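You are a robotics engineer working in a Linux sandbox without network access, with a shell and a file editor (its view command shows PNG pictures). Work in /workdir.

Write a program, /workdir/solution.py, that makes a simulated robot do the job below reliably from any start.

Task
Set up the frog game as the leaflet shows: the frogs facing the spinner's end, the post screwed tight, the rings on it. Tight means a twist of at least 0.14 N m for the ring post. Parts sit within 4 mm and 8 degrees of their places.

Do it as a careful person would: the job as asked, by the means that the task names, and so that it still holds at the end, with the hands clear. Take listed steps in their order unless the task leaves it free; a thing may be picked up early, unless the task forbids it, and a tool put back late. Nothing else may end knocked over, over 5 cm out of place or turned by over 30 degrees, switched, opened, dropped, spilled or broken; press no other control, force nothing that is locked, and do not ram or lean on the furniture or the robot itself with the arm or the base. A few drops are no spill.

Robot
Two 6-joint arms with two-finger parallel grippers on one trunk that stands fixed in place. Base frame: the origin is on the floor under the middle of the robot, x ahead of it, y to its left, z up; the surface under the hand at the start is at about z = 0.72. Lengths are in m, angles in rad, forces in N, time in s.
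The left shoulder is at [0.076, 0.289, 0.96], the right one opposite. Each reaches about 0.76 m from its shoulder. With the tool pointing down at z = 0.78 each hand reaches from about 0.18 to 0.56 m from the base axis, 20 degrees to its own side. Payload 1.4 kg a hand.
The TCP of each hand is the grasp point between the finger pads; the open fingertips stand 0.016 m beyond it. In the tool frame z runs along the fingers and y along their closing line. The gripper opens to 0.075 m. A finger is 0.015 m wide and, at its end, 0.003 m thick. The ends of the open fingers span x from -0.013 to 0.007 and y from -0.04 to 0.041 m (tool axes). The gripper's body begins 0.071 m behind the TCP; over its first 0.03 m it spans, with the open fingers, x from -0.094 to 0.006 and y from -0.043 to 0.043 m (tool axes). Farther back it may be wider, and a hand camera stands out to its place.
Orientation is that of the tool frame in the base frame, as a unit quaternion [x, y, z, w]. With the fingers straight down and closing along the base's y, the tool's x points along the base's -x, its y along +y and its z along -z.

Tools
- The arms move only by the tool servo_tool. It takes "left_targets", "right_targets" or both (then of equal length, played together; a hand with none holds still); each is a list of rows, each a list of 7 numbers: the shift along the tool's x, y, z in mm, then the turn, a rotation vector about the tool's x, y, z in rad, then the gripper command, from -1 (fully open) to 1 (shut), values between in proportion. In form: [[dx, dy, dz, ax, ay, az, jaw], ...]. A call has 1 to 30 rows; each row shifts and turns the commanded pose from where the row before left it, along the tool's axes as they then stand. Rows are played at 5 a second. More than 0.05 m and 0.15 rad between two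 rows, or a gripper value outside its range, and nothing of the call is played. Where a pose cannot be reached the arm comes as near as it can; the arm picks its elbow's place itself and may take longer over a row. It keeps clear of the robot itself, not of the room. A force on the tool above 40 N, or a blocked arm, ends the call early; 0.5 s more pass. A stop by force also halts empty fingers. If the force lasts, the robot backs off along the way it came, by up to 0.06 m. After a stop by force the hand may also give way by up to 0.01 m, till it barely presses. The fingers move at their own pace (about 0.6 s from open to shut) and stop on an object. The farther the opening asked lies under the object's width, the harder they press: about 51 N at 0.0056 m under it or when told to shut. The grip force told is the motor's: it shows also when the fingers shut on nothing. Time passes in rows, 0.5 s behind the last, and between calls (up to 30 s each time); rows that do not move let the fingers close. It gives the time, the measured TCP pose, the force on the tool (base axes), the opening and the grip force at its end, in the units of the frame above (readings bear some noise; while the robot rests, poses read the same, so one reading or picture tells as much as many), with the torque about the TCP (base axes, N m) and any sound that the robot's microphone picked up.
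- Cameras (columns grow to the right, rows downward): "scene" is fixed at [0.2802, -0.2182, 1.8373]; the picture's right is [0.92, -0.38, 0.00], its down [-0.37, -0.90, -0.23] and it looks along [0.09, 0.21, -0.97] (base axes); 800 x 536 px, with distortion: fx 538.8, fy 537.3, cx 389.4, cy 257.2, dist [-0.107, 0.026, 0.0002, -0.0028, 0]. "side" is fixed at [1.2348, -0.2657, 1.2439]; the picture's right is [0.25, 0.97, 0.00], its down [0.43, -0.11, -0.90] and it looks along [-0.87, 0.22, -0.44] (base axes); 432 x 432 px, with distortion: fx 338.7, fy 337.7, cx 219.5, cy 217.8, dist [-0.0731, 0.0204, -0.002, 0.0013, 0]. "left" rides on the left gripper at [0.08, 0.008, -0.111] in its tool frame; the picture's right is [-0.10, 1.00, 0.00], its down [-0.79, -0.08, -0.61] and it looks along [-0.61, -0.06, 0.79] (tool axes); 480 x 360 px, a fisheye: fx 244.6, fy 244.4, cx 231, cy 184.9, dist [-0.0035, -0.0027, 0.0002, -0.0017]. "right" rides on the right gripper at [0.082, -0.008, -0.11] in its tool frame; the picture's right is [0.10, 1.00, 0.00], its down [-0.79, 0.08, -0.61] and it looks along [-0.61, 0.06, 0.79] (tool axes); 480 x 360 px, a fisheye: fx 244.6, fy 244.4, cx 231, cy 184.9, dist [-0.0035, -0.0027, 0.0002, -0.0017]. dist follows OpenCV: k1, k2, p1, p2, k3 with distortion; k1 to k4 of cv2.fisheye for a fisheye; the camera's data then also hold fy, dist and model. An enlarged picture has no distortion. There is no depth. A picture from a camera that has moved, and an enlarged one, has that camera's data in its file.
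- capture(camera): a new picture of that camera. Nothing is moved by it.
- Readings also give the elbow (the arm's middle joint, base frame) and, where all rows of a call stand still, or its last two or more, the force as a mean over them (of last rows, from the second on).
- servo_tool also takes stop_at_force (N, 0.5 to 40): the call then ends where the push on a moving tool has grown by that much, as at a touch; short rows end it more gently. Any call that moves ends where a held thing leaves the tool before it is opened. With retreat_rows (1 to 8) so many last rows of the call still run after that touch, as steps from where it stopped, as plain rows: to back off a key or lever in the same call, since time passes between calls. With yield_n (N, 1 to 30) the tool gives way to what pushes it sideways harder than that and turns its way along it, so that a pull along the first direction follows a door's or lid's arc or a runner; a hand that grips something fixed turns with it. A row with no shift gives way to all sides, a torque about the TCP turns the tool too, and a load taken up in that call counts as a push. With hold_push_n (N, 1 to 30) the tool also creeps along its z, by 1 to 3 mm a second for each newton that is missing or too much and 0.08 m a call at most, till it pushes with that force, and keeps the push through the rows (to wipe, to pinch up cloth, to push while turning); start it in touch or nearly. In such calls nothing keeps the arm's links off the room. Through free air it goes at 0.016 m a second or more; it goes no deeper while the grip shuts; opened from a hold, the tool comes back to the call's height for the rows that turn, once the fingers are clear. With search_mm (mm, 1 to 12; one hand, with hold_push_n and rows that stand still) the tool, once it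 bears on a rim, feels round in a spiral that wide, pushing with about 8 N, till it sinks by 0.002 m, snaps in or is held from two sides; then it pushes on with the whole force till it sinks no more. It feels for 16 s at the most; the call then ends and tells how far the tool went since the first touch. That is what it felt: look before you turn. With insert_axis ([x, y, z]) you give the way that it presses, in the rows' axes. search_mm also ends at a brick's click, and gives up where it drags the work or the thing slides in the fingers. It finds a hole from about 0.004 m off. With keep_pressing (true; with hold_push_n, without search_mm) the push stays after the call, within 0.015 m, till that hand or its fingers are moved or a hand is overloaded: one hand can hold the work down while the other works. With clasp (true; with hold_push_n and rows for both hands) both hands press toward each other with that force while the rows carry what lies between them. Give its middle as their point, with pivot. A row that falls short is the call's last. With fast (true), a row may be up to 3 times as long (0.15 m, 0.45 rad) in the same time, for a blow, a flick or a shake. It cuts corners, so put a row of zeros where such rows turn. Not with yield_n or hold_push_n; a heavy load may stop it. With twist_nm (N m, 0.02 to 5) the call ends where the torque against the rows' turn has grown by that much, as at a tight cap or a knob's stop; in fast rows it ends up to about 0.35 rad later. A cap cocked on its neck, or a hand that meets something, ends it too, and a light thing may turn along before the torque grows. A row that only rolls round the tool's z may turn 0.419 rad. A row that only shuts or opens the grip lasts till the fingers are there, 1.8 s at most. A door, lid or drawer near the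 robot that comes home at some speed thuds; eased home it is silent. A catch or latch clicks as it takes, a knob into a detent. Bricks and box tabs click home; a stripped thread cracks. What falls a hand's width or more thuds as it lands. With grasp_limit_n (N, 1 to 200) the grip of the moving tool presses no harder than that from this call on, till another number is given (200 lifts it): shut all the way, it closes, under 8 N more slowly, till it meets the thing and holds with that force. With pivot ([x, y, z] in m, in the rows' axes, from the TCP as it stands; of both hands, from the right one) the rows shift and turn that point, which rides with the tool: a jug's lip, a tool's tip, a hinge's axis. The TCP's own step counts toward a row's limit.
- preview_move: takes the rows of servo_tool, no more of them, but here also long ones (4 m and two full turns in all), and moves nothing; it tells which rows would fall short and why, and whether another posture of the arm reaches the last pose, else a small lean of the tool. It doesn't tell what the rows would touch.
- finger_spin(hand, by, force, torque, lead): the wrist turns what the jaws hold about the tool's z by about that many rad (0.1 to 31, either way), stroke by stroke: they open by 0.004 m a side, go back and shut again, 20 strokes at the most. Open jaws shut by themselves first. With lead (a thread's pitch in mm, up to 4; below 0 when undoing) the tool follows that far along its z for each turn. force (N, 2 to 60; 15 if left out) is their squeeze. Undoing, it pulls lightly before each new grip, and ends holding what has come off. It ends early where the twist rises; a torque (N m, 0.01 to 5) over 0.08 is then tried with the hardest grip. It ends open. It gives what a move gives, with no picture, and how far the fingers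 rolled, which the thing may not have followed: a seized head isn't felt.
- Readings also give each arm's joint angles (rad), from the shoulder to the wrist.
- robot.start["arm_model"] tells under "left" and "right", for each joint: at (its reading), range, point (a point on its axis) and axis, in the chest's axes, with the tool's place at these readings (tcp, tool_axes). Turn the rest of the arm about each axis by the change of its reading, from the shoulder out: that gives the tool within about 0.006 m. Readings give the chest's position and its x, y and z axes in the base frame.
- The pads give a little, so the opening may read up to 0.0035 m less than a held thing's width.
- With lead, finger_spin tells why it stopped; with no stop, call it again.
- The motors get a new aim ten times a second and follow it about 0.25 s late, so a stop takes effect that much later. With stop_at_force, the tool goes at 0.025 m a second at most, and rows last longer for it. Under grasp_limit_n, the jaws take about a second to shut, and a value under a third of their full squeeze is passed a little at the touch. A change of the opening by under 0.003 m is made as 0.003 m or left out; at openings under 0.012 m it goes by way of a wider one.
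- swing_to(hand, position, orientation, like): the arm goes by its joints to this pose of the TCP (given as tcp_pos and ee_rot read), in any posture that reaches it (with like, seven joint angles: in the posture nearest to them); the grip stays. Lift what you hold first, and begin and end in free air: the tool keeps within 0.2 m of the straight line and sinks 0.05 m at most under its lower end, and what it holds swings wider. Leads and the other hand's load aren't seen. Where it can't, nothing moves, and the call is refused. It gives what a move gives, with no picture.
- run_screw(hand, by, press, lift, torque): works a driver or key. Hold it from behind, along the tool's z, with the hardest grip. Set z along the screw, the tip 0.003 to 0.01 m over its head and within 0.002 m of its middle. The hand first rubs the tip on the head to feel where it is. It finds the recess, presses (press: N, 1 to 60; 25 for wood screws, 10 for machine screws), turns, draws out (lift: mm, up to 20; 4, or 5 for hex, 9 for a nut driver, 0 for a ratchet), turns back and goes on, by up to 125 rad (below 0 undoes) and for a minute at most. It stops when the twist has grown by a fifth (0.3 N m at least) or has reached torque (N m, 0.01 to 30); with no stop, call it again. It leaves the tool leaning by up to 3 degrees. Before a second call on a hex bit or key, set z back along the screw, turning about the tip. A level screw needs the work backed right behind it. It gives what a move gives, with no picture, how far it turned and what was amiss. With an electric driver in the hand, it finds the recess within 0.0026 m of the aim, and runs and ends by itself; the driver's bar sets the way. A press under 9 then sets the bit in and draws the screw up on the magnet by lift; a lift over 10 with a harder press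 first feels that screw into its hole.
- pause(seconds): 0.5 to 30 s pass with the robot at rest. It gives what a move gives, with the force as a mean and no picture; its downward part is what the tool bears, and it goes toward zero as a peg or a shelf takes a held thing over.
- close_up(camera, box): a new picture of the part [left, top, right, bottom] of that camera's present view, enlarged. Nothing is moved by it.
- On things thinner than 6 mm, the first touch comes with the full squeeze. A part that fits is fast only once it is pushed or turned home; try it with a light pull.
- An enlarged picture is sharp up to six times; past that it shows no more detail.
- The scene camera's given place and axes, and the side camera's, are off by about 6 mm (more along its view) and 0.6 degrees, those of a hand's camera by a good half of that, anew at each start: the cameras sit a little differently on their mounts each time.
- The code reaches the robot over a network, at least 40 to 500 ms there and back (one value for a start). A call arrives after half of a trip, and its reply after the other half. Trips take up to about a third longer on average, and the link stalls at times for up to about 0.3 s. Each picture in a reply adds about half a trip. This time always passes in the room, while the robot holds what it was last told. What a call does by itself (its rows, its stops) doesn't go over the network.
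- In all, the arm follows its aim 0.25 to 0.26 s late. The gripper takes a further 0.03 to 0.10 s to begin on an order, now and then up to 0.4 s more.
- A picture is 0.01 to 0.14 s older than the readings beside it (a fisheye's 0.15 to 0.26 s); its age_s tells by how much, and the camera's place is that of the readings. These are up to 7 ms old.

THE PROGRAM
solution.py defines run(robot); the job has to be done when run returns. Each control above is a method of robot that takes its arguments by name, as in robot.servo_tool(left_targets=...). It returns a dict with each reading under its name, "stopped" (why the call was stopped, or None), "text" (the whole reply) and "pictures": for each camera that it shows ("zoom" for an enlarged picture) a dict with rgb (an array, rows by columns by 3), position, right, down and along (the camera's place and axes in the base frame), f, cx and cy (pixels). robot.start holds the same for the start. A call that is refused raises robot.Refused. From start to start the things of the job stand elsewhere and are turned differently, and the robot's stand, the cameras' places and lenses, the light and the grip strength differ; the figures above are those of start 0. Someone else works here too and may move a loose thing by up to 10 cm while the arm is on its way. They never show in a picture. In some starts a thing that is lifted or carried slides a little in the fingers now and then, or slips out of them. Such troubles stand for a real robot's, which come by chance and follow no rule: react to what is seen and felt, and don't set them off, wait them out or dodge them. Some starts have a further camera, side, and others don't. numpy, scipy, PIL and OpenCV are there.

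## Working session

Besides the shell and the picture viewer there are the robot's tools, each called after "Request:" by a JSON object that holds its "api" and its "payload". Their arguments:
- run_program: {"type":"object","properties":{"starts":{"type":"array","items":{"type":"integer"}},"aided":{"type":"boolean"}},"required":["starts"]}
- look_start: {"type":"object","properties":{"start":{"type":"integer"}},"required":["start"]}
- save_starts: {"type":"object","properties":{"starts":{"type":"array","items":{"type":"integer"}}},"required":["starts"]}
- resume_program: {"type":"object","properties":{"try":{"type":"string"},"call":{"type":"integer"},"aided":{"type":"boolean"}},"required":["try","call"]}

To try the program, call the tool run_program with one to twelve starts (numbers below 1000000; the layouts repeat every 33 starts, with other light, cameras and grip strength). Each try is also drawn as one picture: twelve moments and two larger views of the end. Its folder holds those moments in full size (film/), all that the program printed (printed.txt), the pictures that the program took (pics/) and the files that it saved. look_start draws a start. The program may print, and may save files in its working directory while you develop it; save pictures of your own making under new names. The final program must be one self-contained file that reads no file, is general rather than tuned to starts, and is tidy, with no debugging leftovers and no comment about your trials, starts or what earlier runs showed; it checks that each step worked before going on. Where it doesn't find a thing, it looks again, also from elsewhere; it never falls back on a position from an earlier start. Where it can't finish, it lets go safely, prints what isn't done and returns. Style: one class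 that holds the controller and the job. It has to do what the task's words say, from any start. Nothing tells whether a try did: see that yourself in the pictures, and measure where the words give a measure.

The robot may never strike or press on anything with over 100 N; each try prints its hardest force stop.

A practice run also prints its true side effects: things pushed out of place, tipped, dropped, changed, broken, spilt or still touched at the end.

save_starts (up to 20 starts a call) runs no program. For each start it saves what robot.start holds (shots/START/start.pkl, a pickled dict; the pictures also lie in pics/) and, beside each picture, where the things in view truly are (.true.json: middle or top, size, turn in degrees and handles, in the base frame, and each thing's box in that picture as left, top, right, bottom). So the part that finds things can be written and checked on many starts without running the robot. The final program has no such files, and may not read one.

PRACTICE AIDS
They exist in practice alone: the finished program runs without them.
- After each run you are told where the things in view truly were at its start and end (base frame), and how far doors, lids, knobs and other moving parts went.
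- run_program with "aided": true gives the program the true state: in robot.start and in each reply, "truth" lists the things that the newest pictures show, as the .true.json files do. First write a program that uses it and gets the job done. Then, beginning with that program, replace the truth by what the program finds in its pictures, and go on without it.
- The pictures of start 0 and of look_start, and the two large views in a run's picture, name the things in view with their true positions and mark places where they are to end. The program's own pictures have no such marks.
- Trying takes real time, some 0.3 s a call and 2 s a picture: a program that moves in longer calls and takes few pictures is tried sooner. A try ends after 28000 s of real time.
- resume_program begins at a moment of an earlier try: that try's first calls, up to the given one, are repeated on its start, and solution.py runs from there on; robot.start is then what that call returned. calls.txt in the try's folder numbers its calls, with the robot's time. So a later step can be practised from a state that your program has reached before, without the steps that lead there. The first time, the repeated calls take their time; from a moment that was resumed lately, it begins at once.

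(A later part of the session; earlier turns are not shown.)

```bash
cd /workdir; head -c 2500 runs/054*/calls.txt; echo; ls runs/054*/pics | head -8; ls runs/054*/pics | wc -l; head -c 1500 runs/054*/printed.txt; ls runs/054* | grep -v '^v0\|^v1'; cat dev/p3.py; cat dev/hooks.py
```

```text
1 6.3 s servo_tool
2 10.5 s servo_tool
3 10.8 s close_up
4 12.2 s close_up
5 14.5 s close_up
6 16.6 s close_up
7 18.6 s close_up
8 20.0 s close_up
9 30.2 s close_up
10 32.4 s close_up
11 33.5 s close_up
12 38.2 s servo_tool
13 38.6 s close_up
14 45.1 s servo_tool
15 45.4 s close_up
16 46.2 s close_up
17 49.6 s servo_tool
18 49.9 s close_up
19 57.0 s servo_tool
20 57.3 s close_up
21 63.6 s servo_tool
22 63.9 s close_up
23 70.2 s servo_tool
24 75.8 s servo_tool
25 76.1 s close_up
26 82.2 s servo_tool
27 82.5 s close_up
28 83.2 s close_up
29 86.8 s servo_tool
30 87.1 s close_up
31 90.8 s servo_tool
32 91.1 s close_up
33 98.0 s servo_tool
34 98.3 s close_up
35 107.0 s servo_tool
36 112.6 s servo_tool
37 112.9 s close_up
38 114.8 s servo_tool
39 116.6 s servo_tool
40 118.0 s servo_tool
41 120.7 s servo_tool
42 123.2 s servo_tool
43 124.2 s swing_to
44 126.0 s pause
45 130.9 s servo_tool
46 131.2 s close_up
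47 135.8 s servo_tool
48 136.2 s close_up
49 138.6 s servo_tool
50 139.8 s servo_tool
51 141.1 s servo_tool
52 142.3 s servo_tool
53 143.5 s servo_tool
54 144.8 s servo_tool
55 147.4 s servo_tool
56 150.5 s servo_tool
57 150.9 s close_up
58 153.5 s servo_tool
59 154.8 s servo_tool
60 156.4 s servo_tool
61 158.8 s servo_tool
62 160.7 s servo_tool
63 162.5 s servo_tool
64 164.6 s servo_tool
65 165.8 s servo_tool
66 167.5 s servo_tool
67 170.1 s servo_tool
68 170.4 s close_up
69 176.9 s servo_tool
70 177.2 s close_up
71 184.6 s servo_tool
72 186.2 s servo_tool
73 187.4 s servo_tool
74 188.7 s servo_tool
75 190.3 s servo_tool
76 192.7 s servo_tool
77 194.6 s servo_tool
78 196.4 s servo_tool
79 198.4 s servo_tool
80 200.2 s servo_tool
81 201.7 s servo_tool
82 203.5 s servo_tool
83 207.5 s servo_tool
84 207.8 s close_up
85 213.7 s servo_tool
86 214.0 s close_up
87 219.1 s servo_tool
88 219.4 s close_up
89 221.5 s servo_tool
90 223.2 s servo_tool
91 225.8 s servo_tool
92 228.6 s servo_tool
93 229.0 s close_up
94 231.5 s servo_tool
95 232.7 s servo_tool
96 234.3 s servo_tool
97 236.8 s servo_tool
98 238.6 s servo_tool
99 240.4 s servo_tool
100 242.5 s servo_tool
101 244.3 s servo_tool
102 245.7 s servo_tool
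103 247.5 s servo_tool
104 251.1 s servo_tool
105 251.4 s close_up
106 256.5 s servo_tool
107 256.9 s close_up
108 258.4 s servo_tool
109 260.4 s servo_tool
110 261.7 s servo_tool
111 264.3 s servo_tool
112 267.4 s servo_tool
113 267.7 s close_up
114 270.3 s servo_tool
115 271.5 s servo_tool
116 273.2 s servo_tool
117 275.6 s servo_tool
118 277.4 s servo_tool
119 
000_left.json
000_left.png
000_right.json
000_right.png
000_scene.json
000_scene.png
000_side.json
000_side.png
232
DONE
calls.txt
ck_0034_-1_98.00.pkl
ck_0034_0_98.00.pkl
ck_0084_1_207.50.pkl
ck_0105_2_251.10.pkl
ck_0124_3_286.60.pkl
ck_0148_4_331.70.pkl
ck_0169_5_369.20.pkl
ck_0197_6_420.70.pkl
ck_0369_7_801.30.pkl
ck_0388_8_837.50.pkl
ck_0427_9_925.00.pkl
ck_0446_10_965.80.pkl
ck_0487_11_1054.80.pkl
ck_0527_12_1138.90.pkl
ck_0550_13_1193.60.pkl
ck_0577_14_1259.50.pkl
ck_0600_15_1312.90.pkl
ck_0621_16_1356.30.pkl
ck_0643_17_1406.10.pkl
ck_0665_18_1453.70.pkl
ck_0685_19_1489.50.pkl
film
film.png
log.pkl
pics
printed.txt
solution.py
trace.txt
STOP=19
def run(robot):
    g,tag=begin(robot)
    try:
        if tag is None:g.prepare();tag=-1;checkpoint(g,-1)
        if tag==-1:g.persist(g.place_tray);tag=0;checkpoint(g,0)
        for k in range(tag,STOP):
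            g.complete(STEPS[k]);checkpoint(g,k+1)
        print('DONE')
    except Exception as e:
        print('FAILED',e);trace(_tb.format_exc())
    finally:_pickle.dump(LOG,open('log.pkl','wb'))
    try:
        g.persist(g.retire)
        g.note('end',g.overview())
    except Exception as e:trace(_tb.format_exc())
import pickle as _pickle, time as _time
np.set_printoptions(precision=2,suppress=True,linewidth=170)
LOG=[]
class Spy:
    def __init__(s,robot): s.r=robot; s.start=robot.start; s.Refused=robot.Refused; s.n=0; s.game=None; s.clock=robot.start.get('clock',0)
    def __getattr__(s,name):
        f=getattr(s.r,name)
        def g(**kw):
            r=f(**kw); s.n+=1;
            if r.get('stopped') or 'ound' in r.get('text',''):trace(f'[{s.n}] REPLY',r.get('stopped'),[l for l in r['text'].split(chr(10)) if 'ound' in l][:2])
            s.clock=r.get('clock',s.clock)
            LOG.append(dict(n=s.n,call=name,kw=kw,reply={k:v for k,v in r.items() if k!='pictures'},
                 arms={a.hand:{k:getattr(a,k,None) for k in('aim','bias','slack','command','offsets','base','mount')} for a in s.game.arms} if s.game else None))
            return r
        return g
def _draw(view,model,T,screens=(),s=1.5,img=None,col=None):
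    im=cv2.resize(view.rgb[...,::-1],None,fx=s,fy=s,interpolation=cv2.INTER_CUBIC) if img is None else img
    e=seen_edges(view,model,T,screens)
    for uv,n,k in zip(e.uv,e.normal,e.kind):
        q=(uv+0.5)*s-0.5;t=n[::-1]*[1,-1]*0.8
        cv2.line(im,tuple(np.round((q-t)*16).astype(int)),tuple(np.round((q+t)*16).astype(int)),col or ((255,0,255) if k else (255,255,0)),1,cv2.LINE_AA,4)
    return im
_trace=open('trace.txt','w')
def trace(*a):
    print(*a,file=_trace,flush=True)
def _note(self,tag,view=None,model=None,fit=None,screens=(),**more):
    n=self.robot.n
    text=' '.join(f'{k}={np.round(v,2) if isinstance(v,(float,np.ndarray)) else v}' for k,v in more.items())
    if fit is not None:text=f'sup={fit.support:.2f} n={fit.count} sh={fit.share:.2f} '+text
    trace(f"[{n} {self.reply['clock']:.0f}s] {tag} {text}")
    if view is not None and fit is None:
        cv2.imwrite(f'v{n:04d}.jpg',view.rgb[...,::-1])
        _pickle.dump(dict(rgb=view.rgb,f=view.f,centre=view.centre,camera=view.camera,T=None,things=[(t.kind.name,t.T) for t in self.things if not t.lost],
            arms={a.hand:(self.tool(a),a.width) for a in self.arms}),open(f'v{n:04d}.pkl','wb'))
    elif view is not None:
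        view.drawn=_draw(view,model,fit.T,screens,img=getattr(view,'drawn',None))
        cv2.imwrite(f'v{n:04d}.jpg',view.drawn)
        _pickle.dump(dict(rgb=view.rgb,f=view.f,centre=view.centre,camera=view.camera,T=fit.T,things=[(t.kind.name,t.T) for t in self.things if not t.lost],
            arms={a.hand:(self.tool(a),a.width) for a in self.arms}),open(f'v{n:04d}.pkl','wb'))
FrogGame.note=_note
import glob as _glob, io as _io, os as _os, traceback as _tb
class _P(_pickle.Pickler):
    def persistent_id(s,o):
        return s.ids.get(id(o))
class _U(_pickle.Unpickler):
    def persistent_load(s,k): return s.kinds[k]
def checkpoint(g,tag):
    st={k:v for k,v in vars(g).items() if k not in('robot','kinds')};st['reply']={k:v for k,v in g.reply.items() if k!='pictures'}
    with open(f"ck_{g.robot.n:04d}_{tag}_{g.robot.clock:.2f}.pkl",'wb') as f:
        p=_P(f);p.ids={id(k):n for n,k in g.kinds.items()};p.dump((g.robot.n,tag,st))
    _pickle.dump(LOG,open('log.pkl','wb'));trace(f'== checkpoint {tag} call {g.robot.n} cpu {_time.process_time():.0f}')
def begin(robot):
    spy=Spy(robot);clock=robot.start.get('clock',0)
    if clock>0:
        s=_os.getcwd().split('_start')[-1].split('_')[0]
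        f=min(sorted(_glob.glob(f'/workdir/runs/*_start{s}/ck_*.pkl'))[::-1],key=lambda f:abs(float(f[:-4].split('_')[-1])-clock))
        assert abs(float(f[:-4].split('_')[-1])-clock)<4.0,(f,clock)
        g=FrogGame.__new__(FrogGame);g.robot=spy;g.kinds=make_kinds()
        u=_U(open(f,'rb'));u.kinds=g.kinds;spy.n,tag,st=u.load();vars(g).update(st);spy.game=g;trace('resumed',f);g.plate=relief(trunk_shape(),np.eye(4));g.guard=height_maps([relief(trunk_shape(),shift(x=-2*MM,z=10*MM))],0.0)
        for a in g.arms:a.failures=0
        for a in g.arms:a.push=getattr(a,'push',np.zeros(6))
        for t in g.things:t.relief=None;t.fallen=getattr(t,'fallen',False);t.lost=getattr(t,'lost',False);t.wear={h:np.zeros(len(t.kind.grips)) for h in HANDS}
        for t in g.things:
            if not hasattr(t,'rack'):t.rack=None if t.placed else {'divider':'rack','side board':'rack','back board':'rack','rack':'rack','leg':'leg rack','leg rack':'leg rack','deck':'stand','stand':'stand'}.get(t.kind.name)
        if abs(g.tray.T[2,3]-TABLE)<0.001:
            for t in g.things:
                if t.placed:t.T=shift(z=0.002)@t.T
            for a in g.arms:a.base=shift(z=0.002)@a.base
        return g,tag
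    g=FrogGame(spy);spy.game=g
    return g,None
```

```bash
cd /workdir; cat src/a_geom.py src/b_parts.py
```

```text
"""Sets up the frog game with two soft arms, guided by edge models of the parts fitted to camera pictures."""
import contextlib
import functools
import itertools
from types import SimpleNamespace as Record

import cv2
import numpy as np
from scipy.spatial import ConvexHull
from scipy.spatial.transform import Rotation

MM = 0.001
DEG = np.pi / 180
X, Y, Z = np.eye(3)
TABLE = 0.72


# ---------------------------------------------------------------- poses

def turn(vector):
    """Rotation matrix of a rotation vector."""
    return cv2.Rodrigues(np.asarray(vector, float))[0]


def turn_of(matrix):
    return Rotation.from_matrix(matrix[:3, :3]).as_rotvec()


def pose(place=(0, 0, 0), axes=None):
    T = np.eye(4)
    T[:3, 3] = place
    if axes is not None:
        T[:3, :3] = axes
    return T


def shift(x=0.0, y=0.0, z=0.0):
    return pose((x, y, z))


def spin(vector):
    return pose(axes=turn(vector))


def inverse(T):
    return pose(-T[:3, :3].T @ T[:3, 3], T[:3, :3].T)


def apply(T, points):
    return np.asarray(points) @ T[:3, :3].T + T[:3, 3]


def nudge(T, step):
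    """T shifted by step[:3] and turned by step[3:], both along its own axes."""
    return T @ pose(step[:3], turn(step[3:]))


def gap(A, B):
    """The step that nudges A into B."""
    D = inverse(A) @ B
    return np.r_[D[:3, 3], turn_of(D)]


def blend(A, B, share):
    return nudge(A, gap(A, B) * share)


def unit(v):
    return v / np.sqrt(np.einsum('...i,...i', v, v) + 1e-24)[..., None]


def cross(a, b):
    return a[..., [1, 2, 0]] * b[..., [2, 0, 1]] - a[..., [2, 0, 1]] * b[..., [1, 2, 0]]


def wrap(angle, period=2 * np.pi):
    return (angle + period / 2) % period - period / 2


def heading(T):
    return np.arctan2(T[1, 0], T[0, 0])


def upright(T):
    return pose(T[:3, 3], turn(Z * heading(T)))


def wrench(force, point=(0, 0, 0)):
    return np.r_[force, np.cross(point, force)]


def around(points, margin):
    """The points, and more at a margin round each."""
    return (np.reshape(points, (-1, 1, 3)) + margin * np.r_[np.eye(3), -np.eye(3)]).reshape(-1, 3)


# ---------------------------------------------------------------- shapes (built in mm, kept in m)

def edge_rows(points, along, side_a, side_b, radius, stuff):
    """Edge samples: place, tangent, the normals of the two faces that meet there, rounding and material."""
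    rows = np.zeros((len(points), 14))
    rows[:, 0:3], rows[:, 3:6], rows[:, 6:9], rows[:, 9:12] = points, along, side_a, side_b
    rows[:, 12], rows[:, 13] = radius, STUFFS.index(stuff)
    return rows


def spaced(a, b, pitch):
    length = np.linalg.norm(b - a)
    count = max(1, int(round((length - 1.0) / pitch)))
    end = min(0.8 / length, 0.3)
    return a + (end + (1 - 2 * end) * (np.arange(count) + 0.5) / count)[:, None] * (b - a)


def block(corners, stuff, bevel=0.6, pitch=2.0, edges=True):
    """A convex solid with its sharp edges."""
    corners = np.asarray(corners, float)
    hull = ConvexHull(corners)
    planes = hull.equations[np.unique(hull.equations.round(4), axis=0, return_index=True)[1]]
    rows = []
    on = np.abs(corners @ planes[:, :3].T + planes[:, 3]) < 1e-3
    for i, j in itertools.combinations(range(len(planes)) if edges else (), 2):
        ends = corners[on[:, i] & on[:, j]]
        a, b = planes[i, :3], planes[j, :3]
        if len(ends) < 2 or a @ b > 0.9:
            continue
        along = unit(np.cross(a, b))
        ends = ends[np.argsort(ends @ along)]
        rows.append(edge_rows(spaced(ends[0], ends[-1], pitch) - bevel * (a + b) / (1 + a @ b),
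                              along, a, b, bevel, stuff))
    return Record(planes=planes, corners=corners[hull.vertices], rows=rows, stuff=stuff)


def box(x, y, z, stuff, **how):
    return block(list(itertools.product(x, y, z)), stuff, **how)


def circle(middle, radius, count, axis=Z, phase=0.0):
    a = phase + np.arange(count) * 2 * np.pi / count
    first = X if abs(axis[0]) < 0.5 else Y
    out = np.outer(np.cos(a), first) + np.outer(np.sin(a), np.cross(axis, first))
    return np.asarray(middle, float) + radius * out, out


def rim(middle, radius, stuff, axis=Z, slope=0.0, bevel=0.0, pitch=2.0):
    """A round edge between a flat face with normal axis and a wall; a negative radius makes it a hole's."""
    points, out = circle(middle, abs(radius) - np.sign(radius) * bevel,
                         max(10, int(2 * np.pi * abs(radius) / pitch)), axis)
    wall = unit(np.sign(radius) * out + slope * axis)
    rows = [edge_rows(points - bevel * axis, np.cross(axis, out), axis, wall, bevel, stuff)]
    return Record(planes=None, corners=None, rows=rows, stuff=stuff)


def rod(a, b, radius, stuff, pitch=1.5):
    """A cylinder, of which the two flanks are seen."""
    a, b = np.asarray(a, float), np.asarray(b, float)
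    axis = unit(b - a)
    solid = block(np.r_[circle(a, radius, 12, axis)[0], circle(b, radius, 12, axis)[0]], stuff, edges=False)
    solid.rows = [edge_rows(spaced(a, b, pitch), side * axis, 0, 0, radius, stuff) for side in (1, -1)]
    return solid


def shape(pieces, eggs=()):
    """Joins pieces to one model and drops the edges that lie buried or between level faces."""
    solids = [p for p in pieces if p.planes is not None]
    kept = []
    for piece in pieces:
        if not piece.rows:
            continue
        rows = np.concatenate(piece.rows)
        a, b, radius = rows[:, 6:9], rows[:, 9:12], rows[:, 12:13]
        sharp = rows[:, 0:3] + radius * (a + b) / (1 + np.sum(a * b, 1, keepdims=True))
        probes = [sharp + 0.2 * d for d in (a + b, a - b, b - a)]
        keep = np.ones(len(rows), bool)
        for other in solids:
            if other is piece or piece.planes is None:
                continue
            out, on_a, on_b = [(p @ other.planes[:, :3].T + other.planes[:, 3]).max(1) < 0 for p in probes]
            foot = out & (on_a != on_b) & (other.stuff != piece.stuff)
            keep &= foot | ~(out | on_a | on_b)
            wall = np.where(on_a[:, None], b, a)
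            rows[foot, 0:3], rows[foot, 12] = sharp[foot], 0
            rows[foot, 6:9], rows[foot, 9:12] = wall[foot], 0
        kept.append(rows[keep])
    rows = np.concatenate(kept) if kept else np.zeros((0, 14))
    rows[:, [0, 1, 2, 12]] *= MM
    planes = np.concatenate([s.planes for s in solids]) * [1, 1, 1, MM]
    eggs = [(np.asarray(middle) * MM, turn(X * lean * DEG) * np.asarray(radii) * MM, STUFFS.index(stuff))
            for middle, radii, lean, stuff in eggs]
    hulls = [s.corners * MM for s in solids] + [m + np.r_[A.T, -A.T] for m, A, _ in eggs]
    corners = np.concatenate(hulls)
    return Record(rows=rows, planes=planes, eggs=eggs, hulls=hulls, corners=corners, creases=True,
                  starts=np.cumsum([0] + [len(s.planes) for s in solids[:-1]]),
                  low=corners.min(0), high=corners.max(0))


def passes(model, points, eye, margin):
    """Which lines of sight from the eye to the points pass within margin of the model's bounds."""
    rays = eye - points + 1e-9
    a, b = (model.low - margin - points) / rays, (model.high + margin - points) / rays
    return np.maximum(np.minimum(a, b).max(-1), 0) < np.minimum(np.maximum(a, b).min(-1), 1)


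def hidden(model, points, eye, margin):
    """Which points the model, grown by margin, hides from the eye (all in the model's frame)."""
    result = passes(model, points, eye, 3 * MM)
    if not result.any():
        return result
    points = points[result]
    rays = eye - points
    height = points @ model.planes[:, :3].T + (model.planes[:, 3] - margin)
    rate = rays @ model.planes[:, :3].T + 1e-12
    cut = -height / rate
    enter = np.maximum.reduceat(np.where(rate < 0, cut, 0), model.starts, axis=1)
    leave = np.minimum.reduceat(np.where(rate > 0, cut, 1), model.starts, axis=1)
    hit = (np.maximum(enter, 0) < np.minimum(leave, 1)).any(1)
    if model.eggs:
        squash = np.linalg.inv([axes.T for _, axes, _ in model.eggs])
        p, d = (points - np.array([middle for middle, _, _ in model.eggs])[:, None]) @ squash, rays @ squash
        pp, pd, dd = [np.einsum('ijk,ijk->ij', *pair) for pair in ((p, p), (p, d), (d, d))]
        t = np.clip(-pd / dd, 0, 1)
        hit |= (pp + t * (2 * pd + t * dd) < 0.94).any(0)
    result[result] = hit
    return result


def outline(model, eye):
    """The edges of a model that the eye sees: points, tangents, the way out of the solid, kind and material.

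    Kind 0 is a crease between two faces in view, kind 1 an edge with something else behind or under it.
    """
    rows = model.rows
    middle, along, a, b, radius = rows[:, 0:3], rows[:, 3:6], rows[:, 6:9], rows[:, 9:12], rows[:, 12:13]
    view = unit(eye - middle)
    see_a, see_b = np.sum(view * a, 1), np.sum(view * b, 1)
    flank, foot = ~a.any(1), a.any(1) & ~b.any(1)
    out = unit(cross(along, view))
    crease = (see_a > 0.04) & (see_b > 0.04)
    lead = np.where(crease[:, None], (b - a) * np.where(a[:, 2:] >= b[:, 2:], 1, -1), a + b)
    lead[foot] = a[foot]
    out *= np.where(np.sum(out * lead, 1) < 0, -1, 1)[:, None]
    shade = unit(a * (1 - a[:, 2:]) + b * (1 - b[:, 2:]))
    points = middle + radius * np.where(crease[:, None], shade, out)
    keep = (flank | (see_a > 0.04) | (see_b > 0.04)) & (np.abs(np.sum(view * along, 1)) < 0.97)
    keep &= ~crease | model.creases
    parts = [(points[keep], along[keep], out[keep], ~crease[keep], rows[keep, 13].astype(int))]
    for centre, axes, stuff in model.eggs:
        e = np.linalg.solve(axes, eye - centre)
        far = np.linalg.norm(e)
        first = unit(cross(e, X + 0.3 * Y))
        t = np.linspace(0, 2 * np.pi, int(np.linalg.norm(axes) / MM * 2.2), endpoint=False)[:, None]
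        ring = np.cos(t) * first + np.sin(t) * cross(e / far, first)
        ball = e / far ** 2 + ring * np.sqrt(1 - 1 / far ** 2)
        parts.append((centre + ball @ axes.T, unit(cross(e, ring) @ axes.T), unit(ball @ np.linalg.inv(axes)),
                      np.ones(len(t), bool), np.full(len(t), stuff)))
    points, along, out, kind, stuff = [np.concatenate(column) for column in zip(*parts)]
    keep = ~hidden(model, points + unit(eye - points) * 0.5 * MM, eye, -0.3 * MM)
    return Record(points=points[keep], along=along[keep], out=out[keep], kind=kind[keep], stuff=stuff[keep])


STUFFS = ['wood', 'pale', 'green', 'blue', 'red', 'yellow', 'brass', 'mouth', 'steel', 'black', 'paper']

# ---------------------------------------------------------------- the kit; x to the right, y to the back, z up

def frame(middle, inner, wall, z, stuff, **how):
    """Four walls round a rectangular opening."""
    (x, y), (a, b) = middle, np.array(inner) / 2
    return ([box((x + s * a, x + s * (a + wall)), (y - b - wall, y + b + wall), z, stuff, **how) for s in (1, -1)]
            + [box((x - a, x + a), (y + s * b, y + s * (b + wall)), z, stuff, **how) for s in (1, -1)])


CORNERS = [(-103, 83), (103, 83), (103, -83), (-103, -83)]
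STUD = np.array([85, -128, 8])


def tray_shape():
    pieces = [box((-120, 120), (-100, 100), (0, 8), 'wood', pitch=4),
              box((50, 120), (-150, -100), (0, 8), 'wood', pitch=3),
              rod(STUD, STUD + 10 * Z, 2.9, 'steel', pitch=1), rim(STUD + 10.9 * Z, 2.1, 'steel', slope=1, pitch=1.3)]
    for corner in CORNERS:
        pieces += frame(corner, (18.8, 18.8), 7.6, (8, 36), 'wood', pitch=3)
    for s in (1, -1):
        pieces += [box((s * 120, s * 112), (-66, 66), (8, 36), 'wood', pitch=4),
                   box((-86, 86), (s * 100, s * 92), (8, 36), 'wood', pitch=4)]
        pieces += [box((x, x + 5), (s * 92, s * 84), (8, 36), 'wood', pitch=2.5) for x in (-40.4, -28.6, 23.6, 35.4)]
    return shape(pieces)


def deck_shape():
    """The deck, with its top at z = 0."""
    pieces = [box((-120, 120), (-100, 100), (-8, 0), 'green', bevel=0, pitch=4), rim((0, -48, 0), -14.9, 'green')]
    pieces += [rim((x, y, 0), -4.25, 'green') for x, y in CORNERS]
    pieces += frame((0, 36), (45.2, 51.2), 3, (0, 6), 'wood', pitch=4)
    pieces += frame((0, 85), (170.8, 6.8), 4, (0, 20), 'wood', pitch=5)
    for s in (1, -1):
        pieces += [rim((s * 60, y, 0), -15.9, 'green', pitch=3) for y in (-18, -66)]
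        pieces += frame((s * 60, 40), (31.2, 35.2), 3, (0, 6), 'wood', pitch=4)
        pieces += frame((s * 103, 0), (6.8, 130.8), 4, (0, 12), 'wood', pitch=5)
        xs = (s * 16.5, s * 22.5)
        pieces.append(box(xs, (-56.7, -39.3), (0, 15.4), 'brass', bevel=0.3, pitch=3))
        prong = ((3.8, 15.4), (8.7, 15.4), (8.7, 28), (6.1, 28), (3.8, 24))
        pieces += [block([(x, -48 + t * y, z) for x in xs for y, z in prong], 'brass', bevel=0.3, pitch=3)
                   for t in (1, -1)]
    return shape(pieces)


def stand_shape():
    """What the deck lies on at first, in the deck's frame."""
    return shape([box((s * 82, s * 94), (-70, 70), (-30, -8), 'pale') for s in (1, -1)]
                 + [box((-82, 82), (15, 37), (-30, -22), 'pale')])


DIVIDER = [(-91, 0), (91, 0), (91, 44), (-91, 44)]
SIDE_BOARD = [(-65, 0), (65, 0), (65, 75), (40, 75), (-65, 36)]
BACK_BOARD = [(s * x, z) for s in (1, -1) for x, z in ((85, 0), (85, 82), (72, 96.8), (52, 106.7), (27, 113), (0, 115))]
RACKED = [('divider', 76), ('divider', 38), ('side board', 0), ('side board', -38), ('back board', -76)]
BOARDS = {'divider': (DIVIDER, 'blue'), 'side board': (SIDE_BOARD, 'red'), 'back board': (BACK_BOARD, 'yellow')}
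LEG_SLOTS = (-78, -26, 26, 78)


def board_pieces(name, y=0, z=0):
    profile, stuff = BOARDS[name]
    return [block(sorted({(a, y + side, z + b) for a, b in profile for side in (-3, 3)}), stuff, pitch=2.5)]


def rack_pieces():
    return [box((-55, 55), (-90, 90), (0, 6), 'pale', pitch=4)] + [
        box((s * 43, s * 55), (y + t * 3.4, y + t * 9.2), (6, 28), 'pale', pitch=4)
        for _, y in RACKED for s in (1, -1) for t in (1, -1)]


def leg_pieces(x=0, z=0):
    foot = np.array([x, 0, z])
    tip = np.r_[circle(foot + 87 * Z, 3.9, 12)[0], circle(foot + 90 * Z, 1.2, 12)[0]]
    return [box((x - 9, x + 9), (-9, 9), (z, z + 75), 'wood', bevel=1.1, pitch=1.5), block(tip, 'brass', edges=False),
            rod(foot + 75 * Z, foot + 87 * Z, 3.9, 'brass', pitch=1), rim(foot + 87 * Z, 3.9, 'brass', pitch=1)]


def leg_rack_pieces():
    return [box((-98, 98), (-20, 20), (0, 5), 'pale', pitch=3)] + [
        wall for x in LEG_SLOTS for wall in frame((x, 0), (21, 21), 5, (5, 20), 'pale', pitch=3)]


def frog_shape(width, depth):
    """A frog that faces -y."""
    eggs = [((0, 1.3, 10.2), (10.8, 14.1, 9), -31, 'brass'), ((0, -4.2, 25.5), (10.8, 9.4, 4), -47, 'brass'),
            ((0, -7.9, 17.4), (10.4, 9.1, 4.2), 6, 'brass'), ((0, -8.6, 21.2), (8.7, 5.2, 3.9), -10, 'mouth')]
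    for s in (1, -1):
        eggs += [((s * 6.5, -2.2, 29.6), (3, 3, 3), 0, 'brass'), ((s * 11, 6.8, 5.4), (3.6, 8.3, 6.1), 18, 'brass'),
                 ((s * 9.3, -9.1, 6), (2.3, 2.3, 7.1), 0, 'brass')]
    scale = width / 30
    return shape([box((-width / 2, width / 2), (-depth / 2, depth / 2), (0, 12), 'brass', pitch=1.3)],
                 [(np.array(middle) * scale + 12 * Z, np.array(radii) * scale, lean, stuff)
                  for middle, radii, lean, stuff in eggs])


def spinner_shape():
    """The spinner about its middle, with the axle along x."""
    paddle = np.array(list(itertools.product((-14.45, 14.45), (-13, 13), (-1, 1))))
    return shape([rod(-26 * X, 26 * X, 3, 'steel', pitch=1)]
                 + [rim(s * 27 * X, 2, 'steel', axis=s * X, slope=1, pitch=0.6) for s in (1, -1)]
                 + [block(paddle @ turn(X * s * 45 * DEG), 'steel', bevel=0.4, pitch=1.5) for s in (1, -1)])


def ring_shape():
    outer, inner = circle((0, 0, 0), 14.5, 12)[0], circle((0, 0, 1.2), 7.2, 12)[0]
    pieces = [block([*outer[[k - 1, k]], *inner[[k - 1, k]], *(outer[[k - 1, k]] + 9 * Z),
                     *(inner[[k - 1, k]] + 6.6 * Z)], 'brass', edges=False) for k in range(12)]
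    for s in (1, -1):
        pieces += [rim(Z * (4.5 + s * 4.5), 14.5, 'brass', axis=s * Z, pitch=1.5),
                   rim(Z * (4.5 + s * 4.5), -8.15, 'brass', axis=s * Z, slope=1, pitch=2.5),
                   rim(Z * (4.5 + s * 3.3), -7, 'brass', axis=s * Z, pitch=1.5)]
    return shape(pieces)


def post_shape():
    foot = circle((0, 0, 0), 13.7, 6)[0]
    tip = np.r_[circle(60 * Z, 5.7, 12)[0], circle(63 * Z, 3, 12)[0]]
    return shape([block(np.r_[foot, foot + 13.4 * Z], 'steel', bevel=0, pitch=1.2), block(tip, 'steel', edges=False),
                  rod(13.4 * Z, 60 * Z, 5.7, 'steel'), rim(60 * Z, 5.7, 'steel', pitch=1.5),
                  rim(63 * Z, 3, 'steel', slope=1)])


# ---------------------------------------------------------------- the hand; lengths in mm along the tool's axes

FINGER = [(16, 6.0, -5.0, 0.0, 2.3), (8, 6.5, -14.3, 0.1, 3.6), (-2, 7.2, -22.5, 0.35, 5.0),
          (-12, 7.9, -29.2, 0.6, 6.1), (-22, 8.6, -36.6, 0.85, 9.5), (-34, 9.4, -45.4, 1.15, 14.0),
          (-46, 10.2, -53.1, 1.45, 18.5), (-62, 11.2, -63.0, 1.85, 24.0)]
SIGHT = np.array([-0.3, 0.0, 0.954])  # a line of sight of the hand's camera that passes the fingers
PAD = np.array([0.0, 0.0, 10.0])
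TIP_CORNERS = np.array([[6.0, 0.0, 16.0], [-6.0, 0.0, 16.0]])


def finger_pieces(side, gap_mm):
    """One finger as the hand's camera sees it; a row of FINGER is z, near x, far x, inner y and outer y."""
    cuts = [[(x, side * (gap_mm / 2 + y), z) for x in (near, far) for y in (inner, outer)]
            for z, near, far, inner, outer in FINGER]
    return [block(a + b, 'black', bevel=0, pitch=1.2) for a, b in zip(cuts, cuts[1:])]


@functools.lru_cache(None)
def fingers_shape(gap_mm):
    model = shape(finger_pieces(1, gap_mm) + finger_pieces(-1, gap_mm)
                  + [box((-94, 10), (-70, 70), (-110, -63), 'black', edges=False)])
    rows, model.creases = model.rows, False
    model.rows = rows[((np.abs(rows[:, 5]) > 0.2) & (rows[:, 2] > -30 * MM)) | (rows[:, 2] > 14 * MM)]
    return model


def hand_points(hand):
    """Points round the hand (m), the way each goes as the jaws open, and the room that each wants under it."""
    rows = []
    for z in (16, 11, 5, -1, -8, -15, -22, -29, -36, -43, -50):
        share = (16 - z) / 66
        xs = np.linspace(6 + 4 * share, -6 - 88 * share, 2 + int(share * 5))
        rows += [(x, s * y, z, s, 3 * share) for s in (1, -1) for y in (0, 3 + 20 * share)
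                 for x in (xs if y else xs[[0, -1]])]
    rows += [(x, y, -52, 0, 6) for x in np.linspace(12, -98, 7) for y in (-18, -6, 6, 18)]
    rows += [(x, s * y, z, 0, 6) for x in np.linspace(12, -98, 7) for s in (1, -1) for y, z in ((34, -56), (48, -62))]
    rows += [(x, y, z, 0, 6) for x in (12, -98) for y in (-46, -30, -15, 0, 15, 30, 46) for z in (-75, -100)]
    rows += [(88 + x, 8 * SIDE[hand] + y, -117 + z, 0, 6) for y in (-14, -5, 5, 14)
             for x, z in ((19, 0), (10, 10), (0, 19), (-10, 10), (-19, 0), (10, -10), (0, -19))]
    rows += [(x, 8 * SIDE[hand] + y, -110, 0, 6) for x in range(0, 70, 11) for y in (-5, 5)]
    rows += [(*p, 0, 6) for z, radius in ((-135, 42), (-175, 60)) for p in circle((-44, 0, z), radius, 14)[0]]
    rows = np.array(rows, float)
    return Record(points=rows[:, :3] * MM, opening=np.outer(rows[:, 3] / 2, Y), margin=rows[:, 4] * MM)
```

```bash
cd /workdir; cat src/c_vision.py src/d_arm.py
```

```text
# ---------------------------------------------------------------- pictures

def camera_told(picture):
    axes = Rotation.from_matrix(np.array([picture['right'], picture['down'], picture['along']]).T).as_matrix()
    return pose(picture['position'], axes)


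def make_view(picture, camera=None):
    """A pinhole picture with its camera's pose and a colour space in which edges are looked for."""
    rgb = np.ascontiguousarray(picture['rgb'], np.uint8)
    lab = cv2.cvtColor(cv2.GaussianBlur(rgb.astype(np.float32) / 255, (0, 0), 0.7), cv2.COLOR_RGB2LAB)
    return Record(rgb=rgb, lab=lab, f=float(picture['f']), centre=np.array([picture['cx'], picture['cy']], float),
                  camera=camera_told(picture) if camera is None else camera, size=np.array(rgb.shape[1::-1]), cache={})


def zoom_box(lens, points):
    """The box to enlarge so that it takes in these points, which are given in the frame of the lens's camera."""
    size = np.array(lens['rgb'].shape[1::-1], float)
    off = np.linalg.norm(points[:, :2], axis=1, keepdims=True) + 1e-9
    if lens.get('model') == 'fisheye':
        radius, form = np.arctan2(off, points[:, 2:]), np.ones(2)
    else:
        radius, form = np.minimum(off / np.maximum(points[:, 2:], 0.05), 1.3), size / size[1]
    radius = radius * (1 + lens['dist'][0] * radius ** 2 + lens['dist'][1] * radius ** 4)
    uv = np.clip(lens['f'] * radius * points[:, :2] / off + [lens['cx'], lens['cy']], 0, size)
    half = np.clip(np.max(np.ptp(uv, axis=0) / form), size[0] / form[0] / 6, size[1] - 2) * form / 2
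    middle = np.clip((uv.min(0) + uv.max(0)) / 2, half + 0.5, size - half - 0.5)
    return [float(v) for v in np.r_[middle - half, middle + half]]


def project(view, points):
    return view.f * points[..., :2] / np.maximum(points[..., 2:], 1e-3) + view.centre


def ramp(value, zero, one):
    return np.clip((value - zero) / (one - zero), 0, 1)


def likeness(lab, stuff):
    """How well colours suit a material, from 0 to 1."""
    light, chroma = lab[..., 0], np.hypot(lab[..., 1], lab[..., 2])
    strength = chroma / (light + 12)
    if stuff == 'black':
        return np.maximum(ramp(light, 48, 34), ramp(chroma, 24, 14))
    if stuff == 'mouth':
        return ramp(light, 48, 34) * ramp(lab[..., 1] - 0.7 * lab[..., 2], -1, 3)
    if stuff == 'paper':
        return ramp(light, 30, 50) * ramp(strength, 0.3, 0.2)
    if stuff == 'steel':
        return 0.5 + 0.5 * ramp(strength, 0.4, 0.2)
    hue, width = HUES[stuff]
    off = np.abs(wrap(np.degrees(np.arctan2(lab[..., 2], lab[..., 1])) - hue, 360))
    return ramp(off, width + 10, width) * ramp(strength, 0.14, 0.30)


HUES = {'wood': (64, 16), 'green': (145, 26), 'blue': (284, 22), 'red': (32, 16), 'yellow': (88, 16),
        'brass': (88, 20), 'pale': (82, 22)}


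def seen_edges(view, model, T, screens=()):
    """The edges of the model at T as they would lie in the picture; screens are models, with poses, in the way.

    Samples weigh the more, the fewer others run the same way.
    """
    eye, world = view.camera[:3, 3], T
    T = inverse(view.camera) @ T
    edges = outline(model, inverse(T)[:3, 3])
    points = apply(T, edges.points)
    uv = project(view, points)
    keep = (points[:, 2] > 0.02) & np.all((uv > 4) & (uv < view.size - 5), axis=1)
    ahead = apply(world, edges.points)
    ahead += 3 * MM * unit(eye - ahead)
    for other, U in screens:
        back = inverse(U)
        keep[keep] = ~hidden(other, apply(back, ahead[keep]), apply(back, eye), 0.7 * MM)
    points, uv = points[keep], uv[keep]
    along = unit(project(view, points + 1e-4 * edges.along[keep] @ T[:3, :3].T) - uv)
    normal = along[:, ::-1] * [1, -1]
    out = project(view, points + 1e-4 * edges.out[keep] @ T[:3, :3].T) - uv
    normal *= np.where(np.sum(normal * out, 1) < 0, -1, 1)[:, None]
    ways = ((normal @ [1, 1j]) ** 2)[:, None] ** np.arange(4)
    weight = np.maximum((ways @ (ways.conj().sum(0) * (1, 1.5, 1, 0.5))).real / 4 + 6, 6) ** -0.7
    return Record(points=edges.points[keep], uv=uv, normal=normal, kind=edges.kind[keep], stuff=edges.stuff[keep],
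                  weight=weight / max(weight.sum(), 1e-9), share=len(uv) / max(len(keep), 1))


def edge_candidates(view, edges, reach):
    """Up to four colour steps across each edge sample: their offsets in pixels and how likely each is."""
    steps = np.arange(-reach - 4, reach + 5, dtype=np.float32)
    profile = 0
    for side in (-2, -1, 0, 1, 2):
        at = (edges.uv + side * edges.normal[:, ::-1] * [1, -1])[:, None] + steps[:, None] * edges.normal[:, None]
        profile = profile + cv2.remap(view.lab, at.astype(np.float32), None, cv2.INTER_LINEAR,
                                      borderMode=cv2.BORDER_REPLICATE) / 5
    slope = (profile[:, 2:] - profile[:, :-2]) / 2
    size = np.linalg.norm(slope, axis=2)
    before, here, after = size[:, 2:-4], size[:, 3:-3], size[:, 4:-2]
    like = np.zeros(profile.shape[:2], np.float32)
    for index in np.unique(edges.stuff):
        like[edges.stuff == index] = likeness(profile[edges.stuff == index], STUFFS[index])
    inside = np.maximum(like[:, :-8], like[:, 2:-6])
    outside = np.minimum(like[:, 8:], like[:, 6:-2])
    shiny = edges.stuff[:, None] == STUFFS.index('steel')
    crease = (np.where(shiny | (slope[:, 3:-3, 0] < 0), 1.0, 0.6) * (0.04 + 0.96 * np.maximum(inside, outside))
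              * (0.45 + 0.55 * np.minimum(inside, outside)))
    suits = np.where(edges.kind[:, None], (0.04 + 0.96 * inside) * (1 - 0.35 * outside), crease)
    worth = np.where((here > before) & (here >= after), suits * ramp(here, 0.5, 1.2) * here / (here + 2.0), 0)
    offset = steps[4:-4] + 0.5 * (before - after) / np.minimum(before - 2 * here + after, -1e-6)
    best = np.argsort(-worth, axis=1)[:, :4]
    worth = np.take_along_axis(worth, best, 1)
    return np.where(worth > 0, np.take_along_axis(offset, best, 1), 0), worth


def edge_slopes(view, T, points, normal):
    """How far edge points move across their edges, in pixels, for a nudge of the model."""
    q = apply(T, points)
    across = np.c_[normal, -np.sum(normal * q[:, :2], 1) / q[:, 2]] * (view.f / q[:, 2:]) @ T[:3, :3]
    return np.c_[across, np.cross(points, across)]


def spread(shifts, turns):
    """Information matrix for the given uncertainties in mm and degrees."""
    return np.diag(1 / np.r_[np.broadcast_to(shifts, 3) * MM, np.broadcast_to(turns, 3) * DEG] ** 2)


NO_FIT = Record(T=None, support=0.0, count=0, share=0.0)


def refine(view, model, T, prior, trust, screens=(), blurs=(4.0, 2.0, 1.0, 0.7)):
    """Pulls the model at T onto the picture's edges, held to the pose prior by the information trust.

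    All outlines may seem to swell or shrink a little, so that a thing's apparent width says little of its distance.
    """
    result = Record(**{**vars(NO_FIT), 'T': T})
    back = inverse(view.camera)
    pixel = pixel_size(view, apply(T, (model.low + model.high) / 2))
    held, swell = np.diag(np.full(7, (pixel / (0.25 * MM)) ** 2)), 0.0
    held[:6, :6] = trust
    for blur in np.unique(np.maximum(blurs, min(0.4 * MM / pixel, 2.0)))[::-1]:
        edges = seen_edges(view, model, T, screens)
        if len(edges.uv) < 8:
            return result
        offset, worth = edge_candidates(view, edges, int(2.5 * blur + 2))
        scale = 1 / (0.35 * (1 + len(edges.uv) / 20) ** 0.5 * max(1.0, blur)) ** 2
        for _ in range(4):
            moved = np.sum((project(view, apply(back @ T, edges.points)) - edges.uv) * edges.normal, 1)
            miss = offset - (moved + swell * edges.kind)[:, None]
            pull = worth * np.exp(-0.5 * (miss / blur) ** 2)
            weight = pull.sum(1) / (pull.sum(1) + 0.15)
            miss = np.sum(pull * miss, 1) / (pull.sum(1) + 1e-9)
            J = np.c_[edge_slopes(view, back @ T, edges.points, edges.normal), edges.kind]
            step = np.linalg.solve(scale * (J.T * weight) @ J + held,
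                                   scale * J.T @ (weight * miss) + held @ np.r_[gap(T, prior), -swell])
            T, swell = nudge(T, step[:6]), swell + step[6]
        result = Record(T=T, support=float(edges.weight @ np.minimum(pull.max(1) / 0.45, 1)), count=len(miss),
                        share=edges.share)
    return result


def edge_map(view, scale, stuff, sector):
    """Strength of the edges that face one of 16 ways and have the material behind them, in a shrunk picture."""
    if (scale, stuff, sector) in view.cache:
        return view.cache[scale, stuff, sector]
    if scale not in view.cache:
        lab = cv2.resize(view.lab, None, fx=1 / scale, fy=1 / scale, interpolation=cv2.INTER_AREA)
        gx, gy = cv2.Sobel(lab, cv2.CV_32F, 1, 0) / 8, cv2.Sobel(lab, cv2.CV_32F, 0, 1) / 8
        view.cache[scale] = lab, np.sum(gx * gx, 2), np.sum(gx * gy, 2), np.sum(gy * gy, 2)
    lab, xx, xy, yy = view.cache[scale]
    if (scale, stuff) not in view.cache:
        view.cache[scale, stuff] = likeness(lab, STUFFS[stuff]).astype(np.float32)
    c, s = float(np.cos(sector * np.pi / 8)), float(np.sin(sector * np.pi / 8))
    square = np.maximum(c * c * xx + 2 * c * s * xy + s * s * yy, 0)
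    size = np.sqrt(square)
    inside, outside = [cv2.warpAffine(view.cache[scale, stuff], np.float32([[1, 0, d * c], [0, 1, d * s]]),
                                      lab.shape[1::-1]) for d in (1.5, -1.5)]
    worth = size / (size + 3) * (square / (xx + yy + 0.3)) ** 3 * (0.05 + 0.95 * inside) * (1 - 0.4 * outside)
    view.cache[scale, stuff, sector] = cv2.GaussianBlur(worth, (0, 0), 0.7)
    return view.cache[scale, stuff, sector]


def slide(view, model, T, reach, scale, screens=(), most=200):
    """Slides the model's edges over the picture by up to reach pixels; gives the best score and that pose."""
    edges = seen_edges(view, model, T, screens)
    if len(edges.uv) < 8:
        return 0.0, T
    r = int(np.ceil(reach / scale))
    votes = np.zeros((2 * r + 1, 2 * r + 1), np.float32)
    chosen = np.unique(np.linspace(0, len(edges.uv) - 1, most).astype(int))
    sectors = np.round(np.arctan2(edges.normal[:, 1], edges.normal[:, 0]) * 8 / np.pi).astype(int) % 16
    cells = np.round((edges.uv + 0.5) / scale - 0.5).astype(int)
    weights = edges.weight[chosen] / edges.weight[chosen].mean()
    for weight, (stuff, sector, u, v) in zip(weights.tolist(), np.c_[edges.stuff, sectors, cells][chosen].tolist()):
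        worth = edge_map(view, scale, stuff, sector)
        part = worth[max(v - r, 0):v + r + 1, max(u - r, 0):u + r + 1]
        top, left = max(r - v, 0), max(r - u, 0)
        votes[top:top + part.shape[0], left:left + part.shape[1]] += weight * part
    v, u = np.unravel_index(np.argmax(votes), votes.shape)
    depth = apply(inverse(view.camera) @ T, edges.points.mean(0))[2]
    return float(votes[v, u]) / (len(chosen) + 15), pose(view.camera[:3, :2] @ [u - r, v - r] * scale * depth / view.f) @ T


def pixel_size(view, point):
    return max(apply(inverse(view.camera), point)[2], 0.05) / view.f


def framed(view, points, margin):
    """Which points lie in the picture, at least margin (m) from its border."""
    points = apply(inverse(view.camera), points)
    uv = project(view, points)
    return np.minimum(uv, view.size - uv).min(-1) * np.maximum(points[..., 2], 0) / view.f > margin


def on_level(view, point, height):
    """Where the camera's ray through a point meets a height."""
    eye = view.camera[:3, 3]
    return eye + (point - eye) * (height - eye[2]) / min(point[2] - eye[2], -1e-3)


def turned(T, angles, about=(0, 0, 0)):
    """T turned by each of the angles (degrees) about the upright through one of its points."""
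    point = apply(T, about)
    return [pose(point) @ spin(Z * angle * DEG) @ pose(-point) @ T for angle in angles]


def in_frame(trust, T):
    """An information matrix in base axes, restated in the axes of T."""
    axes = np.kron(np.eye(2), T[:3, :3])
    return axes.T @ trust @ axes


def hunt(view, model, guesses, reach, trust, screens=(), step=0.0, level=True):
    """The best fit of a model within reach (m) of any of the guesses, which lie step degrees apart.

    With level, the model keeps the height of its guess till the last refinement.
    """
    middle, size = (model.low + model.high) / 2, np.linalg.norm(model.high - model.low)
    places = np.array([apply(guess, middle) for guess in guesses])
    pixel = pixel_size(view, places[0])
    screens = [(other, U) for other, U in screens if passes(
        other, apply(inverse(U), places), apply(inverse(U), view.camera[:3, 3]), reach + size / 2).any()]
    coarse = int(np.clip(round(min(size / pixel, 1.2 * view.size[1]) / 42), 2, 6))
    fine = (coarse + 1) // 2

    def slid(guess, pixels, scale):
        score, T = slide(view, model, guess, pixels, scale, screens)
        at = apply(T, middle)
        return score, pose(on_level(view, at, apply(guess, middle)[2]) - at) @ T if level else T

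    tries = sorted((slid(guess, reach / pixel, coarse) for guess in guesses), key=lambda t: -t[0])
    tries = [max((slid(U, 2 * coarse, fine) for U in turned(T, {-step / 3, 0, step / 3}, middle)), key=lambda t: t[0])
             for score, T in tries[:4] if score >= 0.7 * tries[0][0]]
    fits = [refine(view, model, T, T, in_frame(trust, T), screens, [b for b in (6, 4, 2.5, 1.4) if b <= 2 * fine] + [0.8])
            for score, T in tries if score >= 0.75 * max(t[0] for t in tries)]
    return max(fits, key=lambda fit: fit.support * fit.count / (fit.count + 20))


def seeds(view, stuff, radius, screens):
    """Rays (base axes) to the likeliest spots, outside the screens, for a thing of this material and size."""
    pixel = (view.camera[2, 3] - TABLE) / view.f / max(-view.camera[2, 2], 0.5)
    if stuff == 'steel':
        slopes = [cv2.Sobel(view.lab[..., 0], cv2.CV_32F, k, 1 - k) / 8 for k in (0, 1)]
        grey = cv2.erode(likeness(view.lab, stuff).astype(np.float32) * 2 - 1, np.ones((9, 9), np.uint8))
        worth = grey * ramp(np.hypot(*slopes), 0.8, 2.5) * 2
    else:
        worth = likeness(view.lab, stuff).astype(np.float32) ** 2
    for corners in (apply(inverse(view.camera) @ T, hull) for model, T in screens for hull in model.hulls):
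        if corners[:, 2].min() > 0.02:
            hull = cv2.convexHull(np.clip(project(view, corners), -9e3, 9e3).astype(np.int32))
            cv2.fillConvexPoly(worth, hull, 0)
            cv2.polylines(worth, [hull], True, 0, int(6 * MM / pixel) + 1)
    worth = cv2.resize(worth, None, fx=0.25, fy=0.25, interpolation=cv2.INTER_AREA)
    blob, wide = [cv2.GaussianBlur(worth, (0, 0), radius / pixel / k) for k in (8, 2)]
    worth = blob - wide
    size = int(radius / pixel / 4) * 2 + 1
    v, u = np.nonzero((worth == cv2.dilate(worth, np.ones((size, size), np.uint8))) & (worth > 0.08))
    order = np.argsort(-worth[v, u])
    return np.c_[(np.c_[u, v][order] * 4 + 1.5 - view.centre) / view.f, np.ones(len(u))] @ view.camera[:3, :3].T

# ---------------------------------------------------------------- arms

HANDS = ('left', 'right')
SIDE = {'left': 1.0, 'right': -1.0}
DOWN = np.diag([-1.0, 1.0, -1.0])
SHOULDER_OUT, UPPER_ARM, FOREARM, WRIST_DROP = 0.02, 0.264, np.array([0.245, 0.06]), 0.074
WRIST_TO_TCP = np.array([0.044, 0.0, 0.1663])
JOINT_LOW = np.array([-2.58, -1.535, 0.035, -1.535, -1.535, -2.059])
JOINT_HIGH = np.array([2.58, 2.059, 3.054, 1.535, 1.535, 2.059])
PLAY = np.array([4.8, 7.0, 4.5, 3.2, 3.5, 3.0]) * 1e-3     # how far a joint trails its command
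BACKLASH = np.array([1.8, 0, 0, 0, 0, 0]) * 1e-3           # the part of that which its reading does not show
STIFFNESS = np.array([80.0, 80.0, 80.0, 10.0, 10.0, 10.0])  # N m per rad
SIGHTING = np.repeat((1.0 * MM, 0.25 * DEG), 3)             # how well a look at the tray tells the tool's pose
OPEN, EMPTY = 75 * MM, 2 * MM


def arm_base(hand):
    return np.array([0.06, 0.3 * SIDE[hand], 0.96])


def trunk_shape():
    """The room round the robot's trunk and shoulders that a hand has to keep out of."""
    return shape([box((0, 170), (-460, 460), (0, 868), 'black', edges=False)]
                 + [rod((60, y, 0), (60, y, 1020), 68, 'black') for y in (-300, 300)])


def joints_read(reply, hand):
    """The six joint angles of a reply, counted the same way round for both arms."""
    q, s = reply[hand + '_joint angles'], SIDE[hand]
    return np.array([-s * q[0], q[1], q[3], q[4], s * (q[5] - np.pi / 2), s * q[6]])


def arm_chain(hand, q):
    """The tool's pose for joint angles q, and a point on each joint's axis with that axis."""
    R = turn(Z * q[0])
    across = R[:, 1]
    shoulder = arm_base(hand) + SHOULDER_OUT * R[:, 0]
    elbow = shoulder + R @ turn(Y * q[1]) @ (Z * UPPER_ARM)
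    bend = elbow + R @ turn(Y * (q[1] + q[2] - np.pi / 2)) @ [FOREARM[0], 0, FOREARM[1]]
    R = R @ turn(Y * (q[1] + q[2] + q[3] - np.pi))
    wrist = bend - WRIST_DROP * R[:, 2]
    rolled = R @ turn(X * q[4]) @ turn(Z * q[5])
    axes = rolled @ DOWN
    return (pose(wrist + axes @ WRIST_TO_TCP, axes), np.array([arm_base(hand), shoulder, elbow, bend, wrist, wrist]),
            np.array([Z, across, across, across, R[:, 0], rolled[:, 2]]))


def arm_joints(hand, T, offsets=np.zeros(6)):
    """Joint readings for tool poses (one or a stack), and the room left before a limit: about rad, below 0 if none."""
    wrist = T[..., :3, 3] - T[..., :3, :3] @ WRIST_TO_TCP - arm_base(hand)
    swing = np.arctan2(wrist[..., 1], wrist[..., 0])
    c, s = np.cos(swing)[..., None], np.sin(swing)[..., None]
    R = T[..., :3, :3] @ DOWN
    row0, row1, row2 = c * R[..., 0, :] + s * R[..., 1, :], c * R[..., 1, :] - s * R[..., 0, :], R[..., 2, :]
    pitch = np.arctan2(row0[..., 2], row2[..., 2])
    lean, roll = -np.arcsin(np.clip(row1[..., 2], -1, 1)), np.arctan2(row1[..., 0], row1[..., 1])
    out = np.hypot(wrist[..., 0], wrist[..., 1]) - SHOULDER_OUT + WRIST_DROP * np.sin(pitch)
    up = wrist[..., 2] + WRIST_DROP * np.cos(pitch)
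    span, fore = np.hypot(out, up), np.linalg.norm(FOREARM)
    fold = np.arccos(np.clip((span ** 2 - UPPER_ARM ** 2 - fore ** 2) / (2 * UPPER_ARM * fore), -1, 1))
    lift = np.arctan2(out, up) - np.arctan2(fore * np.sin(fold), UPPER_ARM + fore * np.cos(fold))
    elbow = fold + np.arctan2(FOREARM[1], FOREARM[0])
    q = np.stack([swing, lift, elbow, pitch + np.pi - lift - elbow, lean, roll], -1)
    room = np.minimum(np.minimum(q - JOINT_LOW, JOINT_HIGH - q) - np.abs(offsets), 2).min(-1)
    bent = np.minimum((UPPER_ARM + fore - span) * 12, (fold - offsets[2] - 0.2) * 0.4)
    return q - offsets, np.minimum(room, bent)


def arm_slopes(hand, q, point):
    """How a point that rides on the tool shifts, and how the tool turns, with each joint (base axes)."""
    _, places, axes = arm_chain(hand, q)
    return np.r_[np.cross(axes, point - places).T, axes.T]


def error_slopes(hand, q):
    """How the tool's pose changes, in units of SIGHTING, with the joints' offsets and the base's shift and tilt."""
    point = arm_chain(hand, q)[0][:3, 3]
    tilts = np.r_[np.cross([X, Y], point - arm_base(hand)).T, np.eye(3, 2)]
    return np.c_[arm_slopes(hand, q, point), np.eye(6, 3), tilts] / SIGHTING[:, None]


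def pose_read(reply, hand):
    return pose(reply[hand + '_tcp_pos'], Rotation.from_quat(reply[hand + '_ee_rot']).as_matrix())


def row_length(A, B):
    """The way from A to B in longest rows."""
    step = gap(A, B)
    return max(np.linalg.norm(step[:3]) / 0.044, np.linalg.norm(step[3:]) / 0.135)


def paced(total):
    """Where rows end along a way of total length: a soft start, at most 1 a row and a very soft end."""
    for count in itertools.count(2):
        k = np.arange(count)
        steps = np.minimum(np.minimum(1, 0.6 * (k + 1)), 0.06 * 3.0 ** k[::-1])
        if steps.sum() >= total:
            return np.cumsum(steps) * total / steps.sum()
```

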